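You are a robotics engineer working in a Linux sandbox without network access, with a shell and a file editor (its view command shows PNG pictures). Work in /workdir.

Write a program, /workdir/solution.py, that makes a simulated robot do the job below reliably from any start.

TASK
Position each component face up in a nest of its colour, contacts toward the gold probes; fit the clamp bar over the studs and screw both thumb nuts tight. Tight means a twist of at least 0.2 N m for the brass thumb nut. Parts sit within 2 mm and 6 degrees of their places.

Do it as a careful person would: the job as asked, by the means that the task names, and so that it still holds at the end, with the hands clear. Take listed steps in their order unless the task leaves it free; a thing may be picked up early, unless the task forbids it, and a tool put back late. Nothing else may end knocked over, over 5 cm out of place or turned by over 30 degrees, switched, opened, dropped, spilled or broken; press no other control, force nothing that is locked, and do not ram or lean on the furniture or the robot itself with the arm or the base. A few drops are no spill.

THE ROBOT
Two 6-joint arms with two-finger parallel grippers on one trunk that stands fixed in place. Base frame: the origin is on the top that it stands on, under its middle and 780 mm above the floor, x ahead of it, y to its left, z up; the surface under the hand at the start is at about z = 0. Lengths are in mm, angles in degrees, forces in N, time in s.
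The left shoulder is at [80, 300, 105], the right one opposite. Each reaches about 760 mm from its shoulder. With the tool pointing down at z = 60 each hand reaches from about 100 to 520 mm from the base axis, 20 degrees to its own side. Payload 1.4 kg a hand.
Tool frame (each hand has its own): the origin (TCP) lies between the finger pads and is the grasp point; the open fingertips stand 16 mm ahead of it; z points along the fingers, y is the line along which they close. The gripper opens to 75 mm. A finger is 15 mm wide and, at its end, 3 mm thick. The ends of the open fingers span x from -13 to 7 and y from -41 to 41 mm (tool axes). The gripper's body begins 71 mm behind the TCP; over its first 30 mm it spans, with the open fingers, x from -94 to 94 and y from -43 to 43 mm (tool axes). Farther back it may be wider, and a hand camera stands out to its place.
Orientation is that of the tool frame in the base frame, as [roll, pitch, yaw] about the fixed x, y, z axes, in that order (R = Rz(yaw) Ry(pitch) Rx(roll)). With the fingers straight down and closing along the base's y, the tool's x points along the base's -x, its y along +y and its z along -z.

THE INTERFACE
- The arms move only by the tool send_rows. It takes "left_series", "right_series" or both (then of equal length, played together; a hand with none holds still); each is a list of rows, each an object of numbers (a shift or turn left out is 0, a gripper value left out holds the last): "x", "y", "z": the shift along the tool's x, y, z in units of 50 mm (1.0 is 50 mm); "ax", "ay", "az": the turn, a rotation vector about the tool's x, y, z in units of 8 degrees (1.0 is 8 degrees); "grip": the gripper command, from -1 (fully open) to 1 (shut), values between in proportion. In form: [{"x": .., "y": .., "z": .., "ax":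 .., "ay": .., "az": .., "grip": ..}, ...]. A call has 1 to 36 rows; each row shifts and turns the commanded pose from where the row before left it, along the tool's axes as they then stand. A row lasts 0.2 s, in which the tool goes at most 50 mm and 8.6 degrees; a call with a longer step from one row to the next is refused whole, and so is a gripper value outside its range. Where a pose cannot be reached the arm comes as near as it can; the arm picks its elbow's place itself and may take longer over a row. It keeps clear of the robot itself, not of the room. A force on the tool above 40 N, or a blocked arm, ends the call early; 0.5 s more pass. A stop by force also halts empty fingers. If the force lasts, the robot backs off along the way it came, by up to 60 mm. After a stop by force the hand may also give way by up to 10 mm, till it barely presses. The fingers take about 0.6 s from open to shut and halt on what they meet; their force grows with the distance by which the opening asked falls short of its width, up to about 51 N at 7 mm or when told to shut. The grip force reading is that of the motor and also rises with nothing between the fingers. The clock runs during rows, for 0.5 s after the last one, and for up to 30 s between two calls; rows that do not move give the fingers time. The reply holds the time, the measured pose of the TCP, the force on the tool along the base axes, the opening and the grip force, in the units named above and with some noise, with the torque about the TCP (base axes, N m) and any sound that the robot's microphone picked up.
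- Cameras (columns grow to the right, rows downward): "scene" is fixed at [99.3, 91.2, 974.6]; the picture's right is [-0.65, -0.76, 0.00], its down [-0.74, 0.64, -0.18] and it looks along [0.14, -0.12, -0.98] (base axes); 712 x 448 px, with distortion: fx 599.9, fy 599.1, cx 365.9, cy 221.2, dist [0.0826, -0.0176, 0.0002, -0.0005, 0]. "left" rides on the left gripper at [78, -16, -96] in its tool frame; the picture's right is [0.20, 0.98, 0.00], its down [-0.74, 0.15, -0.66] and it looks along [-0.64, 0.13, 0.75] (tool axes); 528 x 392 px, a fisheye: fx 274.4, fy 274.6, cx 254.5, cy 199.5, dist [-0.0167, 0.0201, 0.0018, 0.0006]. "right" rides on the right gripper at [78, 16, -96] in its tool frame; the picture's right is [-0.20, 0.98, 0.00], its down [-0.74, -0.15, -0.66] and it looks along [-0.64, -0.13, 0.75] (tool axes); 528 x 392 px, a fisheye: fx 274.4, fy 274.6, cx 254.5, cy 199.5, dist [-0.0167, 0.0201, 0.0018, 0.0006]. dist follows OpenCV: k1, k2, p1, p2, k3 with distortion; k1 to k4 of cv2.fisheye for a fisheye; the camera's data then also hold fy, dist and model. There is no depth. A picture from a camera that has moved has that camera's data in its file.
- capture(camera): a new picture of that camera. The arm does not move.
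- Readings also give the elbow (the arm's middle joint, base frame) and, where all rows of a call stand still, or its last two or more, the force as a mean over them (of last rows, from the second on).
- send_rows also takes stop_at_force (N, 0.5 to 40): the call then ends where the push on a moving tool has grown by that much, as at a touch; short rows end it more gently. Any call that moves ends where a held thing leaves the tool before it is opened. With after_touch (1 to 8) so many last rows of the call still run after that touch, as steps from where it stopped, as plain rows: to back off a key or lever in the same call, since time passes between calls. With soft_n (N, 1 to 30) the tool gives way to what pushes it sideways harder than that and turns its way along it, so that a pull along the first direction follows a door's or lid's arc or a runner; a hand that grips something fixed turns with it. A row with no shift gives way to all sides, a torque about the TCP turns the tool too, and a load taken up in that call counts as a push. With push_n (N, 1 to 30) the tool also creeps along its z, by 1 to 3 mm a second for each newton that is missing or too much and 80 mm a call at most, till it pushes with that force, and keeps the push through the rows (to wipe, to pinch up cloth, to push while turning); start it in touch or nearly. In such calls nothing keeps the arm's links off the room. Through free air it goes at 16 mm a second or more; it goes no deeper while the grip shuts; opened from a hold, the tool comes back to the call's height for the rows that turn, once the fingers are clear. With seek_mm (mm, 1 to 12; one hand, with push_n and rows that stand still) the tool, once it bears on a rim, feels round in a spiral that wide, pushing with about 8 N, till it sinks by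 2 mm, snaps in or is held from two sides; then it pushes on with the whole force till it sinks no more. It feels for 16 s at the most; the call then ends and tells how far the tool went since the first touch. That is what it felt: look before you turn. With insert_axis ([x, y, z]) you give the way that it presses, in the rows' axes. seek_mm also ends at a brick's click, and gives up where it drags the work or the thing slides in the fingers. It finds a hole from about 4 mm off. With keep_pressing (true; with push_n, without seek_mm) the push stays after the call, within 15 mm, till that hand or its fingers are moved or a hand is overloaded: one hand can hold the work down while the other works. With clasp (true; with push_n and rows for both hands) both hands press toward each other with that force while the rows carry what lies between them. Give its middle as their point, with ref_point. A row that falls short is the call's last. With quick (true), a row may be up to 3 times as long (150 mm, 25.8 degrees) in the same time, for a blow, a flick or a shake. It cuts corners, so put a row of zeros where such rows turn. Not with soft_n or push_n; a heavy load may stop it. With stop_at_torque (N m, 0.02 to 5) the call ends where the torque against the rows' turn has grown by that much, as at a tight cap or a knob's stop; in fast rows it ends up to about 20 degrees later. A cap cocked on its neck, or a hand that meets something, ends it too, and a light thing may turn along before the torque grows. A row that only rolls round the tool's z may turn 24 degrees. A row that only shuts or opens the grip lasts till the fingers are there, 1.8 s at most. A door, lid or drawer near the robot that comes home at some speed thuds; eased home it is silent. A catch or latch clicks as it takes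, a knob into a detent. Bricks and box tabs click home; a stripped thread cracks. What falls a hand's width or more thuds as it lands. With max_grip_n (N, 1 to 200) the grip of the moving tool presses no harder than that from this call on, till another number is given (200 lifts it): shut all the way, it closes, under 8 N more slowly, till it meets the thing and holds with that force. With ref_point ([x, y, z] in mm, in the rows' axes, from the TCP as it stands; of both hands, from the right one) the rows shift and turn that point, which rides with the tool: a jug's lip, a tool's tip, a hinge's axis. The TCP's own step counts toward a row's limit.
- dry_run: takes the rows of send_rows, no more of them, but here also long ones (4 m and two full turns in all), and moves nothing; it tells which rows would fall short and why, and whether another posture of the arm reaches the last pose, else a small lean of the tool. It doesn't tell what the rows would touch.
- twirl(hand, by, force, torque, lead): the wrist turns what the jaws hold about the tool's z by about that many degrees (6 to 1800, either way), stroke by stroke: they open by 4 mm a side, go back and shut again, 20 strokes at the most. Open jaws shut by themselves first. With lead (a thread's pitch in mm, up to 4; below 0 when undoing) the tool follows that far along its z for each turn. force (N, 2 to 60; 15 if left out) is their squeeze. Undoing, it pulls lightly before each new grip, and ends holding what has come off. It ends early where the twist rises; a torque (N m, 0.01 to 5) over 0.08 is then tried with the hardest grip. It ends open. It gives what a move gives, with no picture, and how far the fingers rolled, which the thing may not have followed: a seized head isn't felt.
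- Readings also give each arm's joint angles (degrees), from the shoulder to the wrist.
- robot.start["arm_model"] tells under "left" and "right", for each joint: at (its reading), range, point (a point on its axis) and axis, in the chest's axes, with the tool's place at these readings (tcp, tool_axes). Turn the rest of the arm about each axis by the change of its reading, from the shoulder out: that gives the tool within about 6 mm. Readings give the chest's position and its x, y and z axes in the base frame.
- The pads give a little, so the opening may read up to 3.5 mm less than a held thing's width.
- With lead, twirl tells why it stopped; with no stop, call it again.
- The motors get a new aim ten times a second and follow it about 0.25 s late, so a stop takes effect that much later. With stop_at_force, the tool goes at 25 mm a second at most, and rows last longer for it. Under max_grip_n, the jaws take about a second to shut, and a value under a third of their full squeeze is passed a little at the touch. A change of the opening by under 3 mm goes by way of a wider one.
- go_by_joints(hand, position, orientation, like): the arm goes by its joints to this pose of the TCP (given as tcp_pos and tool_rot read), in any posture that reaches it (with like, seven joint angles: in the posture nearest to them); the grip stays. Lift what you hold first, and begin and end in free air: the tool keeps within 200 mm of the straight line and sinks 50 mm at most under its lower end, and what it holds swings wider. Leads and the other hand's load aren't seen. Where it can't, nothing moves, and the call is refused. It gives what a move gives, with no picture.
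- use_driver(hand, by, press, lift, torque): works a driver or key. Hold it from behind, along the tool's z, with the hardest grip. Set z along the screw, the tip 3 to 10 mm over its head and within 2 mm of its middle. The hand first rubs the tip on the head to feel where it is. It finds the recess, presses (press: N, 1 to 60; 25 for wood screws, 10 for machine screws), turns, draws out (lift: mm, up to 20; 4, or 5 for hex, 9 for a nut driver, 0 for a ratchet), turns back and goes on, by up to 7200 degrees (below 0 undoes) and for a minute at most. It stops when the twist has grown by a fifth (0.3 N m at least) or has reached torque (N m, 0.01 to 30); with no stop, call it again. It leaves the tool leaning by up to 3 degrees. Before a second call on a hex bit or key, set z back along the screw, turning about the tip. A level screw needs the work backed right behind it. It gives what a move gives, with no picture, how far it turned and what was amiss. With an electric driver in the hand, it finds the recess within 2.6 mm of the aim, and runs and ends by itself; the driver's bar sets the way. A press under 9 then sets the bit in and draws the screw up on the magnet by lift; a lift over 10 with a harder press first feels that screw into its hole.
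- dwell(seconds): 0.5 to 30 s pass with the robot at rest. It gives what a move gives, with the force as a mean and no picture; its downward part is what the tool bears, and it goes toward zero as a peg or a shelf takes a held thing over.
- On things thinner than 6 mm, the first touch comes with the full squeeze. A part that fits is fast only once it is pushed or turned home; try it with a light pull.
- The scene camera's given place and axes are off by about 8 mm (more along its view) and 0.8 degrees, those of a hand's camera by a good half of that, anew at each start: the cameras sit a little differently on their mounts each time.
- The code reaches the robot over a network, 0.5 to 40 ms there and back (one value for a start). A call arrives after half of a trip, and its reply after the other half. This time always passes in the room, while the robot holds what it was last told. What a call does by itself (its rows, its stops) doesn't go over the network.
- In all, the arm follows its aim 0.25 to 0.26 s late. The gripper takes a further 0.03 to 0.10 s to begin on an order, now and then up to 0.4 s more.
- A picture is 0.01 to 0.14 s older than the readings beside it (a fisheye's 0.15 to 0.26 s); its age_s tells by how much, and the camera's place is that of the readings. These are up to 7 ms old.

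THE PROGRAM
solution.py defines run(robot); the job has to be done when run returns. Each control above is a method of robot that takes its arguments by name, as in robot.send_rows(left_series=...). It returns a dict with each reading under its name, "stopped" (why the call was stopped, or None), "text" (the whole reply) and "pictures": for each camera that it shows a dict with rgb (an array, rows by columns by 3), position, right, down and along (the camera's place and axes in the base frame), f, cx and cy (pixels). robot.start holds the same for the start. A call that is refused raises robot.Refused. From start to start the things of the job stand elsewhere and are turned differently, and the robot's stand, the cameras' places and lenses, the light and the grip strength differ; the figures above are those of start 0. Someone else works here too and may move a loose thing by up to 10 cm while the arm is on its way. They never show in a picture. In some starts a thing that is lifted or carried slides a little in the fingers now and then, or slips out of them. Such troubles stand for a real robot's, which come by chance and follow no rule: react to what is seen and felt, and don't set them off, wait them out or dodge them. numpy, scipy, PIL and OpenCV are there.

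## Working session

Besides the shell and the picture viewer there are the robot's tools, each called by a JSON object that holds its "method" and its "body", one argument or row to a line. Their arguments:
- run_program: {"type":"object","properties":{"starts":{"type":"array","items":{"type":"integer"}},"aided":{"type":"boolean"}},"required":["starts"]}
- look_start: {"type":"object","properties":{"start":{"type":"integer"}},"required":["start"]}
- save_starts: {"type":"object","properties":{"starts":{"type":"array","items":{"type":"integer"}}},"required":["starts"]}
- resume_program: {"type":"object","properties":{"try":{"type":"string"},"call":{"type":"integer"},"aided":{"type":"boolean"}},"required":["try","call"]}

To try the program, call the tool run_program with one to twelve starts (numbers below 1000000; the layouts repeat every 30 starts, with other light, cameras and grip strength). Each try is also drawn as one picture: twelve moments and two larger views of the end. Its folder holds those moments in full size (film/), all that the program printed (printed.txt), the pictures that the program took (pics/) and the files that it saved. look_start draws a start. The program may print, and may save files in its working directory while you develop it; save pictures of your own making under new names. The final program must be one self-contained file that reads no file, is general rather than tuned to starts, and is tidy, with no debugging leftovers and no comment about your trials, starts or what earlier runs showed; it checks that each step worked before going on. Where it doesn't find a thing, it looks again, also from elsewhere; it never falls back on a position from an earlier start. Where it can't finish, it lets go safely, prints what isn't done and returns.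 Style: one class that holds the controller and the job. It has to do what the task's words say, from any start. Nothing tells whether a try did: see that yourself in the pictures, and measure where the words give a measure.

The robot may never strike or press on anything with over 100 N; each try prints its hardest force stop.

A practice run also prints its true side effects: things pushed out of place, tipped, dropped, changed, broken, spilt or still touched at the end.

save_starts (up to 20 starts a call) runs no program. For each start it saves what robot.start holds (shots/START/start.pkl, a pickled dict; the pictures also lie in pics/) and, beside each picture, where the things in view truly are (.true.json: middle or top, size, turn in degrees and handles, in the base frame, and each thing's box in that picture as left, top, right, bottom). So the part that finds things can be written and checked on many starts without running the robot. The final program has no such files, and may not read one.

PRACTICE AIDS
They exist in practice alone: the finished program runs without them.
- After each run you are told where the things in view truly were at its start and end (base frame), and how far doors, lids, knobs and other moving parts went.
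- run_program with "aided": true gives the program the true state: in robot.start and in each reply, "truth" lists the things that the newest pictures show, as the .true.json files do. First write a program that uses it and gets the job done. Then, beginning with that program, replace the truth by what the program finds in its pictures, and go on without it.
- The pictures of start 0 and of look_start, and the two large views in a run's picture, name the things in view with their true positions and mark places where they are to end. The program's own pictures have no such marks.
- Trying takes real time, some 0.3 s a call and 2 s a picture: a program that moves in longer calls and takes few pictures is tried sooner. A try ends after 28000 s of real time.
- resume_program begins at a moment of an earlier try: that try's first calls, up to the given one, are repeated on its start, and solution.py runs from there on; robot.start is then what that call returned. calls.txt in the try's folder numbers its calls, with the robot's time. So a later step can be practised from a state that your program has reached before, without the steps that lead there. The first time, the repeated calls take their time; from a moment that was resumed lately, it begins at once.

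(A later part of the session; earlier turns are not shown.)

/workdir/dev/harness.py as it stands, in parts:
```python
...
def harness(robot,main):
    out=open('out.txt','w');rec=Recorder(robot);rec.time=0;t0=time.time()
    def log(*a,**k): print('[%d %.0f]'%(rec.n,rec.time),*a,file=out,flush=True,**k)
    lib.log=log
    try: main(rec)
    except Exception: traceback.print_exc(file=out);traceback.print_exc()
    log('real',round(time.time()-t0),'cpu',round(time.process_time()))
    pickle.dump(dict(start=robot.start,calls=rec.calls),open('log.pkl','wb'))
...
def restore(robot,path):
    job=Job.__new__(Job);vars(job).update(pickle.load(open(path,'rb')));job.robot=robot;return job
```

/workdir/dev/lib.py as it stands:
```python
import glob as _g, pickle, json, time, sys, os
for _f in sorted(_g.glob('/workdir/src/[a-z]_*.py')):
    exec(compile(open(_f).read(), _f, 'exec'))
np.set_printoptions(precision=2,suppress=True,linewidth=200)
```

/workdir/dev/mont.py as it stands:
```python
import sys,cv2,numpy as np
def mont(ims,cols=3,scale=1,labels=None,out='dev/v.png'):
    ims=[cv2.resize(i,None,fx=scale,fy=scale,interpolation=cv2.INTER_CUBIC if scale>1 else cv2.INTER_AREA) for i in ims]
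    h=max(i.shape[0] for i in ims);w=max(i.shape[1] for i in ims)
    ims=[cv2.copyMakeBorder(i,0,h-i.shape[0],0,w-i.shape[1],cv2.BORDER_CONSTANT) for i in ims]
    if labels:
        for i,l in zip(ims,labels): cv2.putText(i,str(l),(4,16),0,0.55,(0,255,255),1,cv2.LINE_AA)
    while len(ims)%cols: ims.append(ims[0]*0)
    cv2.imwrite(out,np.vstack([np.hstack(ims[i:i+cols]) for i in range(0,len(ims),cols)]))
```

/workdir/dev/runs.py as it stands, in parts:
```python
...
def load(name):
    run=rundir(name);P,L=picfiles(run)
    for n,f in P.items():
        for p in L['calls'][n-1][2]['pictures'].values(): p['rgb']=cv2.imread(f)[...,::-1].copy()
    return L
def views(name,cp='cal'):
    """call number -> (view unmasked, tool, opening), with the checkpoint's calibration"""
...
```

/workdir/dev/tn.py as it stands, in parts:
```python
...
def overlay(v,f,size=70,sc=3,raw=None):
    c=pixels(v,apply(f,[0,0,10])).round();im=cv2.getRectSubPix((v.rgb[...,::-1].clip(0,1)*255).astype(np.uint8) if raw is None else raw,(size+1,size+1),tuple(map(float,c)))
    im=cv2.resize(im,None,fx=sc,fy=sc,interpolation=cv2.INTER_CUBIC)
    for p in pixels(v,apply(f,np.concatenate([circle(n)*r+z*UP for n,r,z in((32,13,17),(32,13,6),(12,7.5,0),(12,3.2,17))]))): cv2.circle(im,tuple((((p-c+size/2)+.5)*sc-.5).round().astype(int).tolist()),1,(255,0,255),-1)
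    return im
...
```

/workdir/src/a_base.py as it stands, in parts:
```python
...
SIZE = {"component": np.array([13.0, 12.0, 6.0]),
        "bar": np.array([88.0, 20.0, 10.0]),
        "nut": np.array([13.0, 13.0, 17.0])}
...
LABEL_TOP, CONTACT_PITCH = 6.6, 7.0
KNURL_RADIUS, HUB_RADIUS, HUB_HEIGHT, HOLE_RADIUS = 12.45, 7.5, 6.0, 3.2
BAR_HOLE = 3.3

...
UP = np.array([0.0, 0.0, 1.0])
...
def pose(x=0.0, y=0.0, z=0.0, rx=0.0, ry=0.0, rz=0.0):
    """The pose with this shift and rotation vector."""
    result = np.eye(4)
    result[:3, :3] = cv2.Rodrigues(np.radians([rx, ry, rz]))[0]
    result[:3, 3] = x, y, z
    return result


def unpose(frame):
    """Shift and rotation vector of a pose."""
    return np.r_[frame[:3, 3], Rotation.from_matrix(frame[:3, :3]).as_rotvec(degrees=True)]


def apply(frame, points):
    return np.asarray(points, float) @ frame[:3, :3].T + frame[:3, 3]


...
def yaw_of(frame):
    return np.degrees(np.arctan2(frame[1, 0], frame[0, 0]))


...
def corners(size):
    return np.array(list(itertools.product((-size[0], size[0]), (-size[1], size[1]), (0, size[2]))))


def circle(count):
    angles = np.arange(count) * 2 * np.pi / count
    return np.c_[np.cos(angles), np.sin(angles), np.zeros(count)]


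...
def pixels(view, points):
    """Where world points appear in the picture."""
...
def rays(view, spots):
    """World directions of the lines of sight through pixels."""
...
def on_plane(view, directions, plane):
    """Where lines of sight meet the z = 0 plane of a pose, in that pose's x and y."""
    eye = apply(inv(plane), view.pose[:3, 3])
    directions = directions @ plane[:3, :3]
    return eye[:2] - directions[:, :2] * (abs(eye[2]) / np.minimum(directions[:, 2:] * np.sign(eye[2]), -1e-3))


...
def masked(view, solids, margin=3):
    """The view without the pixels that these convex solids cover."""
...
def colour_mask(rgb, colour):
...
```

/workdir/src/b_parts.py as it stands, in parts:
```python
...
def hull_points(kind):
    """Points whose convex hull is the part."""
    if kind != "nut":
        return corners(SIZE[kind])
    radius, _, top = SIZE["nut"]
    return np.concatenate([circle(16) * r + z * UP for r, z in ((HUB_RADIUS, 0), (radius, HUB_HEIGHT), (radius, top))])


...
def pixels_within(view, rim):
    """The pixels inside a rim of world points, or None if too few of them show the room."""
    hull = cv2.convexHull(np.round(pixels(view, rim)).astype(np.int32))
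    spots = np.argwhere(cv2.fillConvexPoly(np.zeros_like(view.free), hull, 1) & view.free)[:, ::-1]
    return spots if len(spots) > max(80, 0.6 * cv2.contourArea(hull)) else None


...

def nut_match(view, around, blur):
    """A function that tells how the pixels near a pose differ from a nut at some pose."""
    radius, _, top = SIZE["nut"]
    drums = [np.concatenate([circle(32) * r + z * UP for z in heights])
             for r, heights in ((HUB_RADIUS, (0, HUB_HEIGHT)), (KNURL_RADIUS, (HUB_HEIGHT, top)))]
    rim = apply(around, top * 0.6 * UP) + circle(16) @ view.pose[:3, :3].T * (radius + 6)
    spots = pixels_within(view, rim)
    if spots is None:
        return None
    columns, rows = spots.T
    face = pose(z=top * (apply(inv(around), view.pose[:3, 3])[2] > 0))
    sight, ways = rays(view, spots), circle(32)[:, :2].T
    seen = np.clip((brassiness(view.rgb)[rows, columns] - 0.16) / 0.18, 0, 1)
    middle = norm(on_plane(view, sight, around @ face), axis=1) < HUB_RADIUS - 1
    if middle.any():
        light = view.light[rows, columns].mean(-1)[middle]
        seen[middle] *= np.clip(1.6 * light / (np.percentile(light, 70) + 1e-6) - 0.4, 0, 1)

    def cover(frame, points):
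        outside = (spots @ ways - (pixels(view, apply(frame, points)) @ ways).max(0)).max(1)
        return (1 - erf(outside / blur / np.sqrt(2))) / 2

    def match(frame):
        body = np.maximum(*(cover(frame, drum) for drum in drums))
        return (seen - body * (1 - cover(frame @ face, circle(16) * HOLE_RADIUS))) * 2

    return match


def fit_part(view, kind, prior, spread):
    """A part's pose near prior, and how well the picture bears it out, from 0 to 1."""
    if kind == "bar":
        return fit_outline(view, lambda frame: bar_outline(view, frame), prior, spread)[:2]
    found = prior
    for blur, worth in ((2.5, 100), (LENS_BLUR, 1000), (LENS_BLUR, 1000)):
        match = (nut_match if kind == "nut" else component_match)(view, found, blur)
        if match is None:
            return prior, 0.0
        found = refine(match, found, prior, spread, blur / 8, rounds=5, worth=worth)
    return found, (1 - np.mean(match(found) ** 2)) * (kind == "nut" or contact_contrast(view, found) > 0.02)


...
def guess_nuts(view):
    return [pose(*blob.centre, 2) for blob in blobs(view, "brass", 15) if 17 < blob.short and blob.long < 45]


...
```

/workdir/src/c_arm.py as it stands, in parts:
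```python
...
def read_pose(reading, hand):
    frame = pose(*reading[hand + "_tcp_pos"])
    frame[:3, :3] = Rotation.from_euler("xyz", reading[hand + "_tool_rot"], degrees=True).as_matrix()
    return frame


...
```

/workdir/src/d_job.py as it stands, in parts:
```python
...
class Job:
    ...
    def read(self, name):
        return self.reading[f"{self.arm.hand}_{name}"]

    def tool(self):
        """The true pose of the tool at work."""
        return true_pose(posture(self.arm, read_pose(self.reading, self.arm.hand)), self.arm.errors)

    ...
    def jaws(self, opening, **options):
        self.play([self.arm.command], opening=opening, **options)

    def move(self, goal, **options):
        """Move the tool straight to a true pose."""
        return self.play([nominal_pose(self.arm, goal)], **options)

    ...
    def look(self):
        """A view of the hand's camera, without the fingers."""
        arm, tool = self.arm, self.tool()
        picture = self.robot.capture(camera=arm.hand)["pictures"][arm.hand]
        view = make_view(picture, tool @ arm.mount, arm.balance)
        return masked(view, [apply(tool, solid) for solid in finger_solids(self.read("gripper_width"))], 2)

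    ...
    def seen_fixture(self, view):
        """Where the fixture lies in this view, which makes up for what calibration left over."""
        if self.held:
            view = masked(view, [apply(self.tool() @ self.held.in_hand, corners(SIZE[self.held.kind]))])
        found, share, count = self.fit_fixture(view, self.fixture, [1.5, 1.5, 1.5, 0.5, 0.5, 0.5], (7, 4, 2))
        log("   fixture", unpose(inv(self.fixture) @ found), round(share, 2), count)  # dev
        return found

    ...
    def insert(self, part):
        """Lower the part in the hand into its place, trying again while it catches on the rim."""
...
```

```bash
cd /workdir && cut -c1-250 runs/016_start0/out.txt
```

```text
[1 0]    in hand [-0.59  0.04 -0.11  0.21  3.25  0.01] [ 0.08  0.02 -0.07  0.    0.   -0.02] 0.966 24.8
[1 0]    fixture [-0.64  0.06 -0.66  0.1  -0.02 -0.08] 1.0 95
[1 0] [('ure', [195.0, -64.0, 28.0], -155.0, 0.0), ('bar', [194.0, -64.0, 38.0], -155.0, 33.0), ('nut', [261.0, -31.0, 67.0], 47.0, 58.0)]
[2 87] down [ 1.57 -0.4  10.38  0.02 -0.31 -0.12] [0.3, -0.3, 0.4] [-0.03, -0.03, 0.04] 24.8 24.1 [ 0.03  0.22  1.08  0.23  0.03 -0.3 ] 24.0 {}
[3 87] [('ure', [195.0, -64.0, 28.0], -155.0, 0.0), ('bar', [194.0, -64.0, 38.0], -155.0, 33.0), ('nut', [261.0, -32.0, 65.0], 47.0, 57.0)]
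[4 88] down [ 1.63 -0.48 10.38  0.02 -0.31 -0.12] [1.8, -1.6, 1.9] [0.04, 0.01, -0.02] 24.8 24.6 [ 0.12  0.4   4.07  0.23  0.03 -0.3 ] 24.0 {}
[5 88] [('ure', [195.0, -64.0, 28.0], -155.0, 0.0), ('bar', [194.0, -64.0, 38.0], -155.0, 33.0), ('nut', [261.0, -32.0, 65.0], 47.0, 57.0)]
[6 89] down [ 1.68 -0.6  10.16 -0.08 -0.32 -0.12] [2.3, -3.1, 5.6] [0.04, -0.02, 0.01] 24.8 24.2 [ 0.21  0.58  6.87  0.13  0.03 -0.3 ] 24.0 {}
[7 89] [('ure', [195.0, -64.0, 28.0], -155.0, 0.0), ('bar', [194.0, -64.0, 38.0], -155.0, 33.0), ('nut', [261.0, -32.0, 65.0], 47.0, 57.0)]
[7 89] 24.021559236142508 [6, 19, 18, 16, 14, 13, 13, 13, 14, 15, 17, 19, 2]
[8 94] turned [  -0.53   -4.29    3.42   -0.53    0.12 -111.69] [1.1, -2.1, 0.6] [-0.08, 0.01, 0.06] 25.2 11.3 [ 1.36 -0.1  -3.8  -0.46  0.28  0.44] -79.2 {}
[10 95] [('ure', [195.0, -64.0, 28.0], -155.0, 0.0), ('bar', [194.0, -64.0, 38.0], -155.0, 33.0), ('nut', [264.0, -32.0, 57.0], -66.0, 49.0)]
[11 101] back [-1.48  1.05  2.42  0.13  0.31 65.2 ] [1.1, -1.5, 0.7] [0.0, -0.02, -0.01] 36.0 0.0 [-2.18 -0.67 -1.59  0.38 -0.13 -0.65] 85.2 {}
[12 103] shut [-1.44  1.37  2.59 -0.04  0.19 65.51] [-1.6, 0.3, -1.1] [0.0, 0.0, 0.06] 25.5 7.4 [-1.85 -0.83 -1.37  0.17 -0.12 -0.35] 85.4 {}
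[13 108] turned [   1.2    -1.29    2.55    0.49   -0.22 -109.88] [1.6, -1.9, 4.1] [0.07, 0.09, 0.04] 25.5 7.9 [-1.61 -0.49  2.17  0.31 -0.25  0.25] -77.5 {}
[15 109] [('ure', [195.0, -64.0, 28.0], -155.0, 0.0), ('bar', [194.0, -64.0, 38.0], -155.0, 33.0), ('nut', [264.0, -32.0, 57.0], 119.0, 48.0)]
[16 115] back [-1.97  2.34  1.27  0.45  0.4  65.59] [-1.7, 1.0, -1.0] [-0.04, 0.03, 0.04] 35.4 0.0 [-1.18 -1.48 -1.89  0.67 -0.02 -0.25] 85.4 {}
[17 117] shut [-1.17  1.87  1.82  0.1   0.16 65.5 ] [-0.5, -0.3, -0.1] [-0.04, -0.03, 0.02] 25.5 10.0 [-1.33 -0.73 -1.3   0.27 -0.02 -0.35] 85.4 {}
[18 122] turned [   0.92   -1.63    1.74    0.4    -0.29 -109.78] [1.2, -1.4, 1.8] [-0.04, 0.05, 0.0] 25.5 9.7 [-1.23 -0.32  2.22  0.31 -0.15  0.35] -77.5 {}
[20 123] [('ure', [195.0, -64.0, 28.0], -155.0, 0.0), ('bar', [194.0, -64.0, 38.0], -155.0, 33.0), ('nut', [264.0, -32.0, 56.0], -55.0, 48.0)]
[21 129] back [-1.91  2.18  0.25  0.28  0.29 65.19] [1.0, -0.8, 0.7] [0.0, -0.02, -0.05] 35.7 0.0 [-1.32 -1.46 -2.08  0.48 -0.03 -0.65] 85.1 {}
[22 131] shut [-0.99  2.26 -0.28  0.1   0.16 65.6 ] [-0.4, 0.6, 0.1] [0.01, -0.01, 0.03] 25.5 10.0 [-0.85 -0.71 -2.58  0.27 -0.02 -0.25] 85.4 {}
[23 136] turned [   0.57   -1.89    0.03    0.04   -0.41 -109.87] [1.8, -1.6, 2.9] [0.04, 0.04, 0.03] 25.5 9.4 [-1.01 -0.1   1.33  0.21  0.15  0.26] -77.6 {}
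[25 137] [('ure', [195.0, -64.0, 28.0], -155.0, 0.0), ('bar', [194.0, -64.0, 38.0], -155.0, 33.0), ('nut', [264.0, -32.0, 56.0], 132.0, 47.0)]
[26 143] back [-2.2   1.87 -0.75  0.28  0.28 65.39] [0.6, -1.9, 1.0] [0.0, 0.01, -0.05] 36.4 0.2 [-1.73 -1.61 -1.36  0.47 -0.02 -0.45] 85.3 {}
[27 145] shut [-1.09  1.63 -0.91 -0.07  0.04 65.41] [-0.8, -0.3, -0.2] [0.03, 0.0, -0.01] 25.2 13.8 [-1.52 -0.65 -1.47  0.07 -0.02 -0.45] 85.3 {}
[28 150] turned [   0.63   -1.82   -0.76   -0.02   -0.32 -109.58] [0.9, -1.9, 2.4] [0.0, 0.08, 0.02] 24.8 13.6 [-1.06 -0.16  2.26  0.12  0.15  0.56] -77.3 {}
[30 152] [('ure', [195.0, -64.0, 28.0], -155.0, 0.0), ('bar', [194.0, -64.0, 38.0], -155.0, 33.0), ('nut', [264.0, -32.0, 55.0], -39.0, 47.0)]
[31 157] back [-2.36  1.76 -1.25  0.28  0.28 65.39] [1.6, -1.5, 0.2] [-0.02, -0.02, -0.03] 36.0 0.0 [-1.91 -1.73 -1.07  0.47 -0.02 -0.45] 85.4 {}
[32 159] shut [-1.37  1.63 -1.63 -0.21  0.07 65.51] [-1.1, -1.1, -0.3] [-0.05, -0.01, 0.02] 25.2 14.3 [-1.58 -0.94 -1.37 -0.03 -0.12 -0.35] 85.4 {}
[33 165] turned [   1.13   -1.23   -1.55    0.47   -0.38 -109.78] [1.7, -1.2, 2.9] [0.1, 0.02, 0.04] 25.2 13.0 [-1.67 -0.37  2.26  0.41 -0.15  0.35] -77.4 {}
[35 166] [('ure', [195.0, -64.0, 28.0], -155.0, 0.0), ('bar', [194.0, -64.0, 38.0], -155.0, 33.0), ('nut', [264.0, -32.0, 55.0], 144.0, 46.0)]
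[36 172] back [-2.58  1.65 -2.73  0.34  0.2  64.99] [0.2, -1.8, 0.1] [-0.01, 0.0, 0.0] 36.0 0.2 [-2.16 -1.89 -1.79  0.48  0.07 -0.85] 85.0 {}
[37 173] shut [-1.02  2.1  -2.03 -0.24 -0.07 65.41] [0.6, -1.4, -0.2] [0.09, 0.0, -0.02] 25.5 7.6 [-1.07 -0.84 -0.97 -0.13 -0.02 -0.45] 85.3 {}
[38 179] turned [   1.03   -1.62   -1.76    0.51   -0.63 -109.97] [1.0, -1.7, 3.3] [0.06, 0.06, 0.03] 25.5 7.9 [-1.29 -0.35  2.84  0.6  -0.05  0.16] -77.6 {}
[40 180] [('ure', [195.0, -64.0, 28.0], -155.0, 0.0), ('bar', [194.0, -64.0, 38.0], -155.0, 33.0), ('nut', [264.0, -32.0, 54.0], -31.0, 46.0)]
[41 186] back [-1.95  2.1  -2.67  0.11  0.17 65.2 ] [0.6, -2.1, 0.2] [-0.01, 0.03, -0.02] 36.4 0.0 [-1.43 -1.55 -1.45  0.28 -0.03 -0.65] 85.1 {}
[42 188] shut [-1.24  1.71 -2.23 -0.24 -0.08 65.51] [-1.0, 0.4, 0.4] [-0.05, -0.04, 0.06] 25.5 12.9 [-1.51 -0.89 -0.96 -0.13 -0.02 -0.35] 85.4 {}
[43 193] turned [   1.14   -1.56   -2.16    0.52   -0.64 -109.67] [1.3, -0.4, 2.7] [0.03, 0.05, 0.04] 25.5 13.1 [-1.38 -0.42  2.66  0.61 -0.05  0.46] -77.4 {}
[45 195] [('ure', [195.0, -64.0, 28.0], -155.0, 0.0), ('bar', [194.0, -64.0, 38.0], -155.0, 33.0), ('nut', [264.0, -32.0, 54.0], 155.0, 45.0)]
[46 200] back [-2.58  2.65 -2.97  0.11  0.17 65.2 ] [2.0, -1.9, -0.4] [0.01, 0.05, -0.02] 35.4 0.2 [-1.17 -2.34 -1.34  0.28 -0.03 -0.65] 85.0 {}
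[47 202] shut [-1.05  2.06 -2.54 -0.3   0.01 65.51] [1.3, -2.0, 0.0] [0.08, 0.0, 0.01] 25.5 10.5 [-1.07 -0.85 -0.86 -0.13 -0.12 -0.35] 85.2 {}
[48 208] turned [   0.32   -1.85   -2.77    0.18   -0.59 -109.97] [0.9, -1.7, 1.1] [-0.03, 0.04, 0.03] 25.5 9.5 [-0.95  0.2   2.46  0.4   0.15  0.16] -77.6 {}
[50 209] [('ure', [195.0, -64.0, 28.0], -155.0, 0.0), ('bar', [194.0, -64.0, 38.0], -155.0, 33.0), ('nut', [264.0, -32.0, 53.0], -16.0, 45.0)]
[51 215] back [-2.3   2.2  -3.08  0.05  0.26 65.1 ] [0.7, -0.9, 0.2] [0.01, 0.02, 0.01] 36.4 0.0 [-1.45 -1.91 -0.84  0.28 -0.13 -0.75] 84.9 {}
[52 216] shut [-1.09  1.63 -3.06 -0.38 -0.04 65.42] [1.0, -1.8, 0.0] [0.11, 0.08, -0.06] 24.8 14.1 [-1.49 -0.76 -0.75 -0.23 -0.12 -0.45] 85.2 {}
[53 222] turned [   0.43   -1.57   -2.86    0.3    -0.36 -109.98] [2.0, -2.4, 1.3] [0.14, 0.1, 0.06] 24.8 14.5 [-1.16  0.15  2.98  0.3  -0.05  0.16] -77.6 {}
[55 223] [('ure', [195.0, -64.0, 28.0], -155.0, 0.0), ('bar', [194.0, -64.0, 38.0], -155.0, 33.0), ('nut', [264.0, -32.0, 53.0], 171.0, 44.0)]
[56 229] back [-2.95  2.58 -3.8   0.51  0.32 65.29] [1.2, -1.4, -0.2] [0.05, 0.03, -0.04] 36.0 0.0 [-1.41 -2.5  -1.56  0.68  0.08 -0.55] 85.2 {}
[57 231] shut [-1.64  2.07 -4.33 -0.24 -0.08 65.61] [-1.1, -1.1, -0.2] [0.06, 0.02, -0.01] 25.2 15.0 [-1.29 -1.41 -1.96 -0.13 -0.02 -0.25] 85.4 {}
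[58 236] turned [   0.75   -1.73   -3.56    0.21   -0.43 -109.87] [3.7, -4.0, 2.8] [0.15, 0.14, 0.06] 24.8 13.3 [-1.15 -0.19  2.35  0.31  0.05  0.26] -77.6 {}
[60 238] [('ure', [195.0, -64.0, 28.0], -155.0, 0.0), ('bar', [194.0, -63.0, 38.0], -155.0, 33.0), ('nut', [264.0, -31.0, 52.0], -7.0, 44.0)]
[61 244] back [-3.74  2.46 -4.63  0.37  0.35 65.19] [0.0, -1.0, -1.0] [0.01, 0.02, 0.01] 36.0 0.1 [-1.78 -3.23 -1.65  0.58 -0.03 -0.65] 85.1 {}
[62 245] shut [-1.39  2.13 -4.93 -0.21  0.07 65.51] [0.1, -1.6, 2.3] [-0.01, -0.06, 0.06] 25.2 14.1 [-1.1  -1.16 -1.85 -0.03 -0.12 -0.35] 85.3 {}
[63 251] turned [   0.6    -1.48   -4.25    0.54   -0.48 -109.77] [1.2, -2.2, 2.0] [-0.04, 0.01, 0.06] 25.2 13.6 [-1.27  0.1   2.36  0.51 -0.15  0.35] -77.4 {}
[65 252] [('ure', [195.0, -64.0, 28.0], -155.0, 0.0), ('bar', [194.0, -63.0, 38.0], -155.0, 33.0), ('nut', [264.0, -31.0, 52.0], 176.0, 43.0)]
[66 258] back [-2.68  2.18 -4.25  0.28  0.28 65.39] [1.2, -1.1, 0.6] [-0.02, 0.0, -0.03] 36.0 0.0 [-1.65 -2.18 -0.57  0.47 -0.02 -0.45] 85.3 {}
[67 260] shut [-1.37  1.88 -3.93 -0.24 -0.08 65.51] [0.1, -1.1, 0.3] [-0.02, -0.03, 0.04] 25.5 13.0 [-1.43 -1.07 -0.17 -0.13 -0.02 -0.35] 85.4 {}
[68 265] turned [   0.56   -1.19   -4.26    0.35   -0.62 -109.67] [1.4, -1.0, 2.2] [-0.04, 0.02, 0.06] 25.5 13.2 [-1.58  0.2   3.07  0.52  0.05  0.46] -77.4 {}
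[70 266] [('ure', [195.0, -64.0, 28.0], -155.0, 0.0), ('bar', [194.0, -63.0, 38.0], -155.0, 33.0), ('nut', [264.0, -31.0, 51.0], 1.0, 43.0)]
[71 272] back [-3.44  3.25 -4.84  0.28  0.29 65.39] [2.6, -2.9, 0.8] [0.0, 0.0, -0.02] 36.4 0.0 [-0.93 -3.28 -1.12  0.47 -0.02 -0.45] 85.2 {}
[72 274] shut [-1.11  2.39 -4.74 -0.32 -0.13 65.51] [2.6, -3.6, 1.6] [0.01, -0.04, 0.02] 25.5 13.8 [-0.82 -1.07 -0.93 -0.23 -0.02 -0.35] 85.3 {}
[73 282] turned [   0.     -2.7    -4.76    0.27   -0.69 -109.66] [-0.3, -1.6, 3.1] [-0.02, 0.05, 0.07] 25.2 13.3 [-0.01  0.31  2.53  0.52  0.15  0.46] -77.2 {}
[75 283] [('ure', [195.0, -64.0, 28.0], -155.0, 0.0), ('bar', [194.0, -63.0, 38.0], -155.0, 33.0), ('nut', [264.0, -31.0, 51.0], -17.0, 43.0)]
[76 289] back [-3.82  2.35 -5.06  0.22  0.37 65.3 ] [-0.8, 1.6, -0.4] [0.02, 0.05, -0.02] 36.4 0.1 [-1.88 -3.29 -0.84  0.48 -0.12 -0.55] 85.2 {}
[77 291] shut [-1.89  2.15 -4.73 -0.21  0.07 65.51] [1.0, -1.4, 0.6] [-0.02, -0.07, -0.02] 25.2 11.7 [-1.31 -1.61 -0.43 -0.03 -0.12 -0.35] 85.3 {}
[78 296] STOP stopped in row 16 (left hand): the torque grew by the amount asked; the commanded pose is now the measured one []
[78 296] turned [  3.07  -1.19  -4.92  -0.44  -0.97 -34.53] [-1.4, 1.5, 0.5] [-0.05, 0.03, -0.05] 25.2 13.3 [0. 0. 0. 0. 0. 0.] -7.3 {}
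[79 296] [('ure', [195.0, -64.0, 28.0], -155.0, 0.0), ('bar', [194.0, -63.0, 38.0], -155.0, 33.0), ('nut', [264.0, -31.0, 51.0], -17.0, 43.0)]
[79 296] CHECKPOINT snug
[80 297] hard [  3.03  -1.77  -5.01  -0.31  -0.9  -34.52] [-0.6, 2.4, 0.7] [0.01, 0.06, -0.04] 24.5 49.3 [ 0.3   0.56 -0.13  0.1  -0.1   0.  ] -7.3 {}
[81 298] twist [  3.05  -1.64  -4.91  -0.32  -0.9  -34.62] [0.8, -1.1, 0.7] [0.04, 0.15, 0.05] 24.5 49.4 [ 0.25  0.43 -0.02  0.1  -0.1   0.9 ] -7.4 {}
[82 299] twist [  3.03  -1.79  -4.81  -0.32  -0.89 -34.82] [1.1, -1.6, 0.6] [0.1, 0.03, 0.13] 24.5 50.0 [ 0.31  0.56  0.07  0.09 -0.11  1.7 ] -7.5 {}
[83 300] twist [  2.95  -1.77  -4.91  -0.43  -0.86 -35.13] [-1.2, -0.1, 0.3] [0.07, -0.21, 0.15] 24.5 49.7 [ 0.22  0.52 -0.02 -0.03 -0.11  2.4 ] -7.8 {}
[84 301] twist [  3.17  -2.07  -4.79  -0.37  -0.95 -36.02] [0.9, -2.3, 1.1] [0.18, 0.0, 0.19] 24.5 49.3 [ 0.51  0.63  0.06  0.04 -0.04  2.5 ] -8.6 {}
[85 302] twist [  3.11  -1.9   -4.88  -0.37  -0.83 -36.92] [-0.3, -0.1, 1.2] [0.02, -0.24, 0.2] 24.5 48.8 [ 0.36  0.46 -0.03 -0.01 -0.16  2.61] -9.4 {}
[86 303] twist [  2.97  -1.94  -4.86  -0.39  -0.8  -37.92] [0.0, -0.3, -1.2] [-0.02, -0.27, 0.21] 24.5 49.5 [ 0.24  0.51 -0.02 -0.05 -0.18  2.61] -10.3 {}
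[87 304] twist [  2.97  -2.01  -4.85  -0.41  -0.77 -38.82] [-0.9, -0.1, -0.4] [0.02, -0.23, 0.23] 24.5 49.5 [ 0.25  0.51 -0.02 -0.09 -0.2   2.71] -11.2 {}
[88 305] twist [  2.96  -2.07  -4.84  -0.43  -0.74 -39.62] [-0.9, -0.4, 0.2] [0.0, -0.22, 0.21] 24.5 49.7 [ 0.26  0.5  -0.02 -0.12 -0.22  2.91] -11.9 {}
[89 306] twist [  2.96  -2.12  -4.82  -0.44  -0.72 -40.32] [-1.0, 0.2, -0.1] [0.0, -0.24, 0.23] 24.5 49.4 [ 0.26  0.5  -0.02 -0.16 -0.23  3.21] -12.5 {}
[90 307] twist [  3.11  -2.32  -4.81  -0.47  -1.01 -41.42] [-0.4, -2.1, 2.1] [0.04, -0.15, 0.24] 24.5 49.1 [ 0.37  0.52 -0.03 -0.1   0.04  3.1 ] -13.5 {}
[91 307] [('ure', [195.0, -64.0, 28.0], -155.0, 0.0), ('bar', [194.0, -63.0, 38.0], -155.0, 33.0), ('nut', [264.0, -31.0, 51.0], -24.0, 43.0)]
[92 308] open [  3.53  -1.38  -5.08  -0.48  -0.85 -43.22] [0.7, -0.4, 0.7] [0.0, 0.03, 0.0] 35.7 0.0 [ 0.04 -0.61 -0.29 -0.18 -0.1   1.31] -15.3 {}
[93 308] [('ure', [195.0, -64.0, 28.0], -155.0, 0.0), ('bar', [194.0, -63.0, 38.0], -155.0, 33.0), ('nut', [264.0, -31.0, 51.0], -24.0, 43.0)]
[93 308] real 226 cpu 5
```

```bash
cd /workdir && ls -l --time-style=full-iso runs/013_start*/{out.txt,cp_cal.pkl} | cut -c30- ; cp runs/010_start0/cp_bar.pkl runs/016_start0/cp_cal.pkl; cp runs/010_start0/cp_bar.pkl runs/015_start0/cp_cal.pkl; cat > dev/tn3.py <<'EOF'
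from tn import *
import lib
j,V=runs.views('016_start0');ims=[];lab=[]
for i,n in enumerate([3,7,10,15,30,50,70,79,91,93]):
    e=V[n];v=e.view;j.reading=e.reading
    z={3:57,7:57,10:49,15:48.5,30:47,50:45,70:43}.get(n,42.8)
    P=pose(STUD_X,0,z)
    F=j.seen_fixture(masked(v,[apply(j.fixture@P,corners(SIZE['nut']))]))
    N=F@P;N=N@pose(rz=yaw_of(e.tool@pose(ry=180))-yaw_of(N))
    f,q=fit_part(v,'nut',N,[3,3,3,5,5,1]);g,q2=fit_part(v,'nut',N,[3,3,3,.02,.02,1]);h,q3=fit_part(v,'nut',N,[3,3,.02,.02,.02,1])
    print(n,unpose(inv(N)@f)[:5],round(q,3),unpose(inv(N)@g)[:3],round(q2,3),unpose(inv(N)@h)[:3],round(q3,3),unpose(inv(e.tool)@N)[:3])
    ims.append(overlay(v,h,100,3));lab.append(n)
mont(ims,5,1,lab,'/workdir/dev/v.png')
EOF
cd dev; python3 tn3.py
```

```text
512 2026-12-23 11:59:53.135784224 +0000 runs/013_start2/cp_cal.pkl
651 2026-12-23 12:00:31.703785634 +0000 runs/013_start2/out.txt
481 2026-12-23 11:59:53.935807973 +0000 runs/013_start6/cp_cal.pkl
556 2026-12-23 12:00:32.103785649 +0000 runs/013_start6/out.txt
3 [ 0.2  -0.34 -3.7   1.21  2.51] 0.974 [ 1.23 -0.49 -4.4 ] 0.97 [-1.76 -1.03 -0.01] 0.921 [-1.24  1.54 18.37]
7 [ 0.59 -0.32 -4.22  0.91  2.46] 0.969 [ 1.49 -0.39 -4.76] 0.965 [-1.68 -0.96 -0.01] 0.904 [-1.28  1.54 18.38]
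10 [ 1.31  0.61 -3.32 -0.87  6.57] 0.969 [ 3.52  0.89 -4.54] 0.96 [ 0.05  0.33 -0.01] 0.914 [ 1.3   0.74 19.46]
15 [ 2.64  0.64 -4.43 -1.12  4.72] 0.958 [ 4.5   1.07 -5.68] 0.95 [ 0.33  0.28 -0.01] 0.874 [-2.07 -0.27 17.82]
30 [ 1.96  0.55 -3.33 -0.23  5.2 ] 0.966 [ 4.12  0.78 -4.73] 0.953 [ 0.35  0.08 -0.01] 0.903 [-1.79  1.7  13.6 ]
50 [ 1.6   0.6  -2.98 -0.38  5.01] 0.955 [ 3.72  0.86 -4.42] 0.944 [ 0.15  0.07 -0.01] 0.92 [-0.9  -0.37 16.37]
70 [ 1.65  0.48 -2.7   0.36  4.92] 0.954 [ 3.73  0.57 -4.01] 0.942 [ 0.49 -0.14 -0.01] 0.917 [-2.    2.38 14.64]
79 [ 1.88  0.86 -3.07 -0.14  4.73] 0.933 [ 4.18  1.13 -4.86] 0.916 [ 0.94  0.38 -0.01] 0.846 [ 1.3   0.13 16.51]
91 [ 3.03  1.07 -4.11  0.79  2.9 ] 0.94 [ 4.26  1.03 -4.98] 0.929 [ 0.98  0.28 -0.01] 0.848 [ 1.32  0.17 16.54]
93 [ 0.46  0.3  -1.55 -0.85  5.89] 0.938 [ 3.27  0.74 -3.81] 0.921 [ 0.58  0.21 -0.01] 0.905 [ 1.07 -1.15 16.52]
```

View /workdir/dev/v.png

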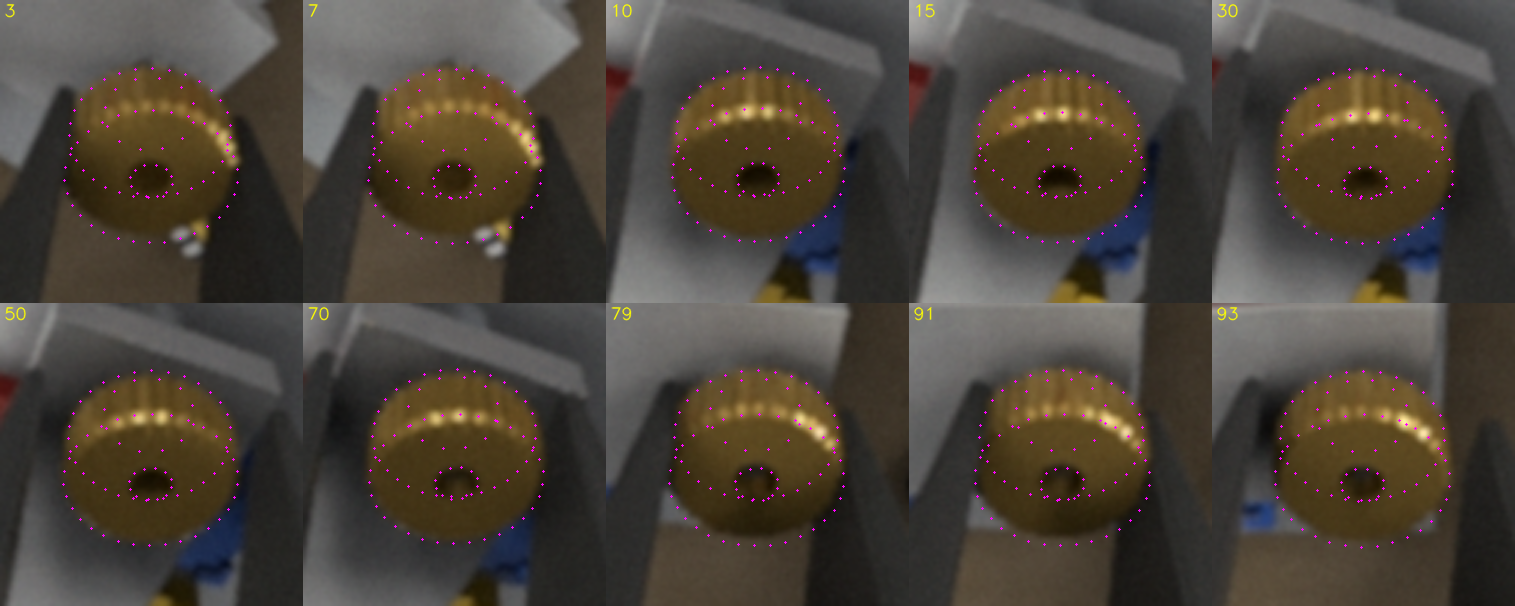

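```bash
cd /workdir && python3 - <<'EOF'
p='src/b_parts.py';s=open(p).read()
a=s.index('def nut_match');b=s.index('def fit_part')
s=s[:a]+'''def brass_share(view, spots):
    """How much of each pixel is brass, with the blur at its edges unmixed."""
    (left, top), (right, bottom) = spots.min(0), spots.max(0) + 1
    light = view.light[top:bottom, left:right]
    mask = colour_mask(view.rgb[top:bottom, left:right], "brass")
    disc = cv2.getStructuringElement(cv2.MORPH_ELLIPSE, (5, 5))
    inner, outer = cv2.erode(mask, disc), cv2.erode(1 - mask, disc)
    brass, other = (cv2.GaussianBlur(light * region[..., None], (0, 0), 2)
                    / (cv2.GaussianBlur(region * 1.0, (0, 0), 2)[..., None] + 1e-9) for region in (inner, outer))
    share = ((light - other) * (brass - other)).sum(-1) / (((brass - other) ** 2).sum(-1) + 1e-9)
    return np.clip(share, inner, 1 - outer)[spots[:, 1] - top, spots[:, 0] - left]


def nut_match(view, around, blur):
    """A function that tells how the pixels near a pose differ from a nut at some pose."""
    radius, _, top = SIZE["nut"]
    drums = [np.concatenate([circle(32) * r + z * UP for r, z in rims]) for rims in (HUB, HEAD)]
    spots = pixels_within(view, apply(around, top * 0.6 * UP) + circle(16) @ view.pose[:3, :3].T * (radius + 6))
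    if spots is None:
        return None
    face = pose(z=top * (apply(inv(around), view.pose[:3, 3])[2] > 0))
    seen, ways = brass_share(view, spots), circle(32)[:, :2].T
    middle = norm(on_plane(view, rays(view, spots), around @ face), axis=1) < 2 * HOLE_RADIUS
    if middle.any():
        light = view.light[spots[middle, 1], spots[middle, 0]].mean(-1)
        seen[middle] *= np.clip(1.6 * light / (np.percentile(light, 70) + 1e-6) - 0.4, 0, 1)
    reaches = spots @ ways

    def cover(frame, points):
        outside = (reaches - (pixels(view, apply(frame, points)) @ ways).max(0)).max(1)
        return (1 - erf(outside / blur / np.sqrt(2))) / 2

    def match(frame):
        body = np.maximum(*(cover(frame, drum) for drum in drums))
        return (seen - body * (1 - cover(frame @ face, circle(16) * HOLE_RADIUS))) * 2

    return match


'''+s[b:]
s=s.replace('''    radius, _, top = SIZE["nut"]
    return np.concatenate([circle(16) * r + z * UP for r, z in ((HUB_RADIUS, 0), (radius, HUB_HEIGHT), (radius, top))])''','''    return np.concatenate([circle(16) * r + z * UP for r, z in HUB + HEAD])''')
open(p,'w').write(s)
p='src/a_base.py';s=open(p).read()
s=s.replace("KNURL_RADIUS, HUB_RADIUS, HUB_HEIGHT, HOLE_RADIUS = 12.45, 7.5, 6.0, 3.2\nBAR_HOLE = 3.3","""# The rims of a thumb nut: radius and height.
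HUB, HEAD = [(7.0, 0.0), (7.0, 6.0)], [(11.5, 6.0), (12.7, 7.2), (12.7, 15.8), (11.5, 17.0)]
HOLE_RADIUS, BAR_HOLE = 3.1, 3.3""")
open(p,'w').write(s)
EOF
cd dev; python3 tn3.py; sed -i 's/fs=\[fit_part(v,.nut.,s.*/fs=[lying_nut(v,g)]/' tn.py; python3 tn.py
```

```text
3 [-3.52 -1.72  1.79  0.17 -0.68] 0.978 [-3.8  -1.8   1.97] 0.979 [-2.24 -1.49  0.01] 0.97 [-1.24  1.54 18.37]
7 [-3.45 -1.69  1.77  0.17 -0.84] 0.974 [-3.82 -1.8   2.03] 0.974 [-2.2  -1.5   0.01] 0.967 [-1.28  1.54 18.38]
10 [-0.46  0.03  0.84  0.62 -0.25] 0.966 [-0.59 -0.11  0.94] 0.966 [ 0.13 -0.    0.  ] 0.97 [ 1.3   0.74 19.46]
15 [-0.21  0.15  0.43  0.91  0.06] 0.952 [-0.24 -0.04  0.49] 0.952 [0.08 0.06 0.  ] 0.96 [-2.07 -0.27 17.82]
30 [-0.97 -0.14  1.25  0.78  1.  ] 0.96 [-0.64 -0.27  1.1 ] 0.96 [ 0.22 -0.15  0.01] 0.967 [-1.79  1.7  13.6 ]
50 [-0.    0.18  0.62  1.   -1.01] 0.984 [-0.41 -0.05  0.86] 0.984 [0.21 0.07 0.01] 0.982 [-0.9  -0.37 16.37]
70 [-0.79 -0.3   1.58  1.01 -0.06] 0.977 [-0.84 -0.48  1.6 ] 0.976 [ 0.38 -0.3   0.01] 0.97 [-2.    2.38 14.64]
79 [-1.09 -0.21  1.81  0.41  0.02] 0.931 [-1.1  -0.3   1.82] 0.931 [0.4  0.01 0.01] 0.924 [ 1.3   0.13 16.51]
91 [-0.75  0.    1.54  1.15 -0.23] 0.937 [-0.94 -0.27  1.73] 0.938 [0.55 0.02 0.01] 0.931 [ 1.32  0.17 16.54]
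93 [-1.08 -0.59  1.75 -1.66 -0.22] 0.97 [-1.09 -0.28  1.72] 0.969 [0.23 0.04 0.01] 0.963 [ 1.07 -1.15 16.52]
25 [0.96] [216.31 482.68   4.94] 0 -136 0.11
27 [0.97] [216.43 480.97   7.21] 0 -20 0.13
29 [0.96] [216.93 479.36   9.56] 0 -45 0.14
32 [0.96] [267.99 230.56   8.5 ] 43 -76 1.35
34 [0.95] [267.87 231.15   9.15] 45 -72 1.69
36 [0.94] [267.59 230.39   7.95] 50 -75 1.89
39 [0.96] [268.39 232.65   9.44] 46 -76 1.41
41 [0.96] [268.56 232.72   9.88] 45 -77 1.69
43 [0.91] [267.54 233.07  11.57] 47 -73 1.95
46 [0.97] [266.72 233.06  12.71] 45 -74 1.42
48 [0.97] [266.51 233.17  13.21] 45 -74 1.66
50 [0.97] [266.21 233.42  12.88] 45 -74 1.86
53 [0.98] [266.11 232.52  12.89] 44 -72 1.34
55 [0.98] [266.07 232.25  12.06] 43 -72 1.5
57 [0.98] [266.25 231.95  12.08] 43 -75 1.62
60 [0.95] [267.16 234.1    7.3 ] 46 -65 1.16
62 [0.94] [266.74 232.19  10.15] 41 -69 1.53
64 [0.93] [266.83 232.41  10.24] 42 -72 1.94
25 [0.95] [315.59 322.7    6.93] 0 -56 0.11
27 [0.95] [314.75 321.71   8.95] 0 -37 0.13
29 [0.96] [313.73 319.66  11.1 ] 0 -69 0.14
32 [0.97] [337.94 140.37   9.7 ] 47 -60 1.42
34 [0.97] [337.93 141.13  10.25] 48 -60 1.69
36 [0.96] [337.97 141.29  10.25] 47 -61 1.96
39 [0.96] [338.44 141.71   9.05] 50 -59 1.4
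41 [0.95] [338.43 141.43   8.97] 48 -58 1.75
43 [0.94] [337.88 141.92   9.77] 50 -58 1.82
46 [0.98] [337.39 142.71  11.94] 49 -59 1.28
48 [0.97] [337.23 142.42  11.01] 48 -59 1.71
50 [0.98] [336.72 141.89  10.94] 49 -58 1.91
53 [0.98] [337.05 142.01  11.99] 47 -59 1.41
55 [0.98] [335.9  141.23  10.94] 48 -61 1.75
57 [0.98] [336.15 141.14  11.94] 47 -60 1.9
60 [0.97] [337.37 142.44   9.6 ] 48 -62 1.4
62 [0.96] [337.29 141.6    9.05] 46 -60 1.75
64 [0.95] [337.01 141.63   8.99] 45 -60 1.88
```

```bash
cd /workdir/dev && cat > tn4.py <<'EOF'
from tn import *
import lib
D=[]
j,V=runs.views('016_start0')
for n in[3,10,15,30,50,70,79,93]:
    e=V[n];v=e.view;j.reading=e.reading
    P=pose(STUD_X,0,{3:57,7:57,10:49,15:48.5,30:47,50:45,70:43}.get(n,42.8))
    F=j.seen_fixture(masked(v,[apply(j.fixture@P,corners(SIZE['nut']))]));D.append((v,F@P))
for r,ns,z in(('013_start2',(25,27,29),0),('013_start6',(25,27,29),4),('015_start0',(4,7,9,11),4)):
    j,V=runs.views(r)
    for n in ns:
        e=V[n];g=min(guess_nuts(e.view),key=lambda g:norm(g[:2,3]-e.tool[:2,3]));g[2,3]=z;D.append((e.view,g))
for rm,re,dz in((12.7,11.5,1.2),(12.5,12.1,.5),(12.6,12.2,.6),(12.4,12.4,.1),(12.6,12.,.6)):
    lib.HEAD=[(re,6),(rm,6+dz),(rm,17-dz),(re,17)]
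    R=[fit_part(v,'nut',N,[4,4,4,.02,.02,1]) for v,N in D]
    print(rm,re,dz,np.array([f[2,3]-N[2,3] for (f,q),(v,N) in zip(R,D)]).round(1),np.mean([q for f,q in R]).round(4))
EOF
python3 tn4.py
```

```text
12.7 11.5 1.2 [ 1.9  0.8  0.3  1.   0.8  1.5  1.7  1.7 -4.9 -1.8  0.9 -6.5 -3.9 -1.3 -6.3 -6.2 -0.5  0.6] 0.9654
12.5 12.1 0.5 [ 0.4 -0.5 -0.9 -0.5 -0.3 -0.  -0.2  0.2 -4.7 -1.9  0.7 -6.3 -3.4 -2.1 -6.  -5.6 -1.2 -0.4] 0.9636
12.6 12.2 0.6 [-0.  -0.9 -1.3 -0.9 -0.8 -0.4 -0.6 -0.2 -5.7 -2.7  0.  -7.2 -4.2 -2.6 -6.9 -6.5 -1.7 -0.8] 0.9641
12.4 12.4 0.1 [-0.9 -1.5 -2.1 -1.7 -1.3 -1.3 -1.6 -1.  -5.2 -2.6 -0.1 -7.  -3.9 -3.  -6.5 -6.3 -2.1 -1.5] 0.959
12.6 12.0 0.6 [ 0.3 -0.8 -1.1 -0.5 -0.5 -0.1 -0.2  0.2 -5.7 -2.7  0.  -7.2 -4.2 -2.6 -6.9 -6.5 -1.7 -0.7] 0.9642
```

```bash
cd /workdir && sed -i 's/\[(11.5, 6.0), (12.7, 7.2), (12.7, 15.8), (11.5, 17.0)\]/[(12.1, 6.0), (12.5, 6.5), (12.5, 16.5), (12.1, 17.0)]/' src/a_base.py && python3 - <<'EOF'
import json,glob,numpy as np,pickle
tall={}
for s in range(20):
    T=json.load(open(f'shots/{s}/pics/000_scene.true.json'))['things']
    F=[t for t in T if t['name']=='test fixture'][0];B=[t for t in T if t['name']=='clamp bar'][0]
    c=np.array(F['centre'][:2]);a=np.radians(F['yaw']);S=[c+k*76*np.array([np.cos(a),np.sin(a)]) for k in(-1,1)]
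    m=np.array(B['centre'][:2])+[74,-354]
    print(s,c,F['yaw'],B['centre'][:2],[(p.round().tolist(),'L%d R%d m%d'%(np.linalg.norm(p-[60,300]),np.linalg.norm(p-[60,-300]),np.linalg.norm(p-m))) for p in S])
for f in glob.glob('runs/*/log.pkl'):
    L=pickle.load(open(f,'rb'));s=int(f.split('start')[1].split('/')[0])%30
    T=json.load(open(f'shots/{s}/pics/000_scene.true.json'))['things'];B=np.array([t for t in T if t['name']=='clamp bar'][0]['centre'][:2])
    for c in L['calls']:
        if isinstance(c[2],dict):
            for t in c[2].get('truth') or []:
                if t.get('foot_top_z',[0,0])[1]>30 and 'thumb' not in t['name'] and 'component' not in t['name']: tall[t['name']]=((np.array(t['centre'][:2])-B).tolist(),t['size'],t.get('yaw'),t['foot_top_z'])
for k,v in tall.items(): print(k,v)
EOF
```

```text
0 [195. -64.] -155.0 [340.0, 148.0] [([264.0, -32.0], 'L389 R336 m229'), ([126.0, -96.0], 'L401 R214 m308')]
1 [227. -63.] -141.0 [390.0, 198.0] [([286.0, -15.0], 'L387 R363 m226'), ([168.0, -111.0], 'L424 R217 m299')]
2 [235. 120.] -27.0 [390.0, 348.0] [([167.0, 155.0], 'L180 R466 m337'), ([303.0, 85.0], 'L323 R455 m185')]
3 [220. 100.] 0.0 [340.0, 348.0] [([144.0, 100.0], 'L216 R408 m290'), ([296.0, 100.0], 'L309 R464 m158')]
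4 [ 345. -103.] 92.0 [390.0, 198.0] [([348.0, -179.0], 'L558 R312 m118'), ([342.0, -27.0], 'L432 R392 m177')]
5 [278. 140.] 96.0 [390.0, 348.0] [([286.0, 64.0], 'L326 R428 m191'), ([270.0, 216.0], 'L226 R556 m294')]
6 [223.  34.] 23.0 [390.0, 248.0] [([153.0, 4.0], 'L309 R318 m329'), ([293.0, 64.0], 'L331 R431 m240')]
7 [228. -89.] 126.0 [340.0, 148.0] [([273.0, -150.0], 'L498 R259 m151'), ([183.0, -28.0], 'L349 R299 m291')]
8 [183. -65.] 146.0 [340.0, 148.0] [([246.0, -107.0], 'L447 R267 m194'), ([120.0, -23.0], 'L328 R283 m346')]
9 [228. -68.] -91.0 [340.0, 148.0] [([229.0, 8.0], 'L337 R351 m282'), ([227.0, -144.0], 'L474 R228 m197')]
10 [171. 144.] -82.0 [340.0, 398.0] [([160.0, 219.0], 'L128 R528 m308'), ([182.0, 69.0], 'L261 R388 m233')]
11 [245. -26.] -76.0 [390.0, 198.0] [([227.0, 48.0], 'L302 R385 m312'), ([263.0, -100.0], 'L448 R285 m208')]
12 [291.  98.] 156.0 [390.0, 298.0] [([360.0, 67.0], 'L380 R474 m160'), ([222.0, 129.0], 'L235 R458 m304')]
13 [224. 159.] 21.0 [390.0, 398.0] [([153.0, 132.0], 'L192 R441 m323'), ([295.0, 186.0], 'L261 R540 m220')]
14 [284. 165.] -50.0 [390.0, 398.0] [([235.0, 223.0], 'L191 R551 m290'), ([333.0, 107.0], 'L334 R489 m145')]
15 [285. -18.] -90.0 [390.0, 198.0] [([285.0, 58.0], 'L330 R422 m278'), ([285.0, -94.0], 'L453 R305 m189')]
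16 [226.  46.] 158.0 [390.0, 248.0] [([296.0, 18.0], 'L368 R395 m208'), ([156.0, 74.0], 'L244 R386 m357')]
17 [262. -58.] 90.0 [388.0, 169.0] [([262.0, -134.0], 'L478 R261 m206'), ([262.0, 18.0], 'L346 R376 m284')]
18 [310.  48.] -4.0 [390.0, 248.0] [([234.0, 53.0], 'L301 R393 m279'), ([386.0, 43.0], 'L415 R472 m168')]
19 [226.  70.] 45.0 [390.0, 298.0] [([172.0, 16.0], 'L305 R335 m300'), ([280.0, 124.0], 'L281 R477 m257')]Traceback (most recent call last):
  File "<stdin>", line 12, in <module>
TypeError: list indices must be integers or slices, not str
```

View /workdir/shots/4/pics/000_scene.png

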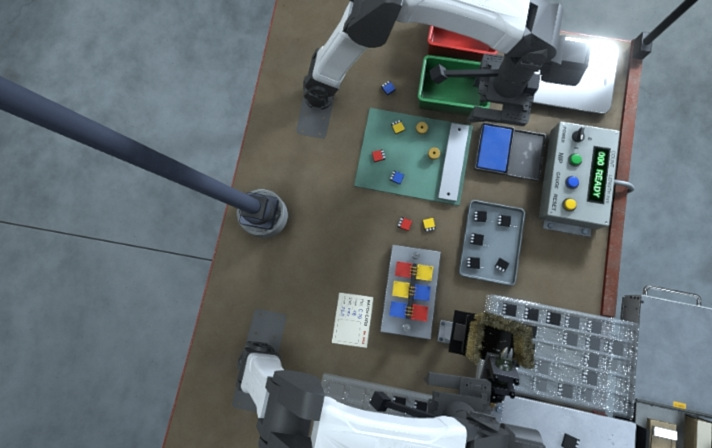

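```bash
cd /workdir && cat > solution.py <<'EOF'
import sys
sys.path.insert(0,'/workdir/dev')
from harness import *
def main(robot):
    log=lib.log
    j=restore(robot,'/workdir/runs/016_start0/cp_snug.pkl');p=j.held;arm=j.arm
    def tr():
        return [(t['name'][-3:],t['yaw']) for t in robot.truth if ('thumb' in t['name'] and t['centre'][2]>30) or 'fixture' in t['name']]
    def st(tag): log(tag,round(yaw_of(j.tool()),1),j.read('ft_force'),j.read('ft_torque')[2],unpose(inv(read_pose(j.reading,'left'))@arm.command)[[1,5]],tr(),[l for l in j.reading['text'].split('\n') if not l.startswith(('left_','right_','time','chest'))])
    j.jaws(0,max_grip_n=200);st('hard');T=j.tool()
    for k in range(1,18):
        j.move(T@pose(rz=3*k));j.look();st('twist')
    for k in range(4): j.reading=robot.dwell(seconds=0.5);st('dwell')
    j.jaws(36);j.look();st('open')
def run(robot): harness(robot,main)
EOF
```

```text
(no output)
```

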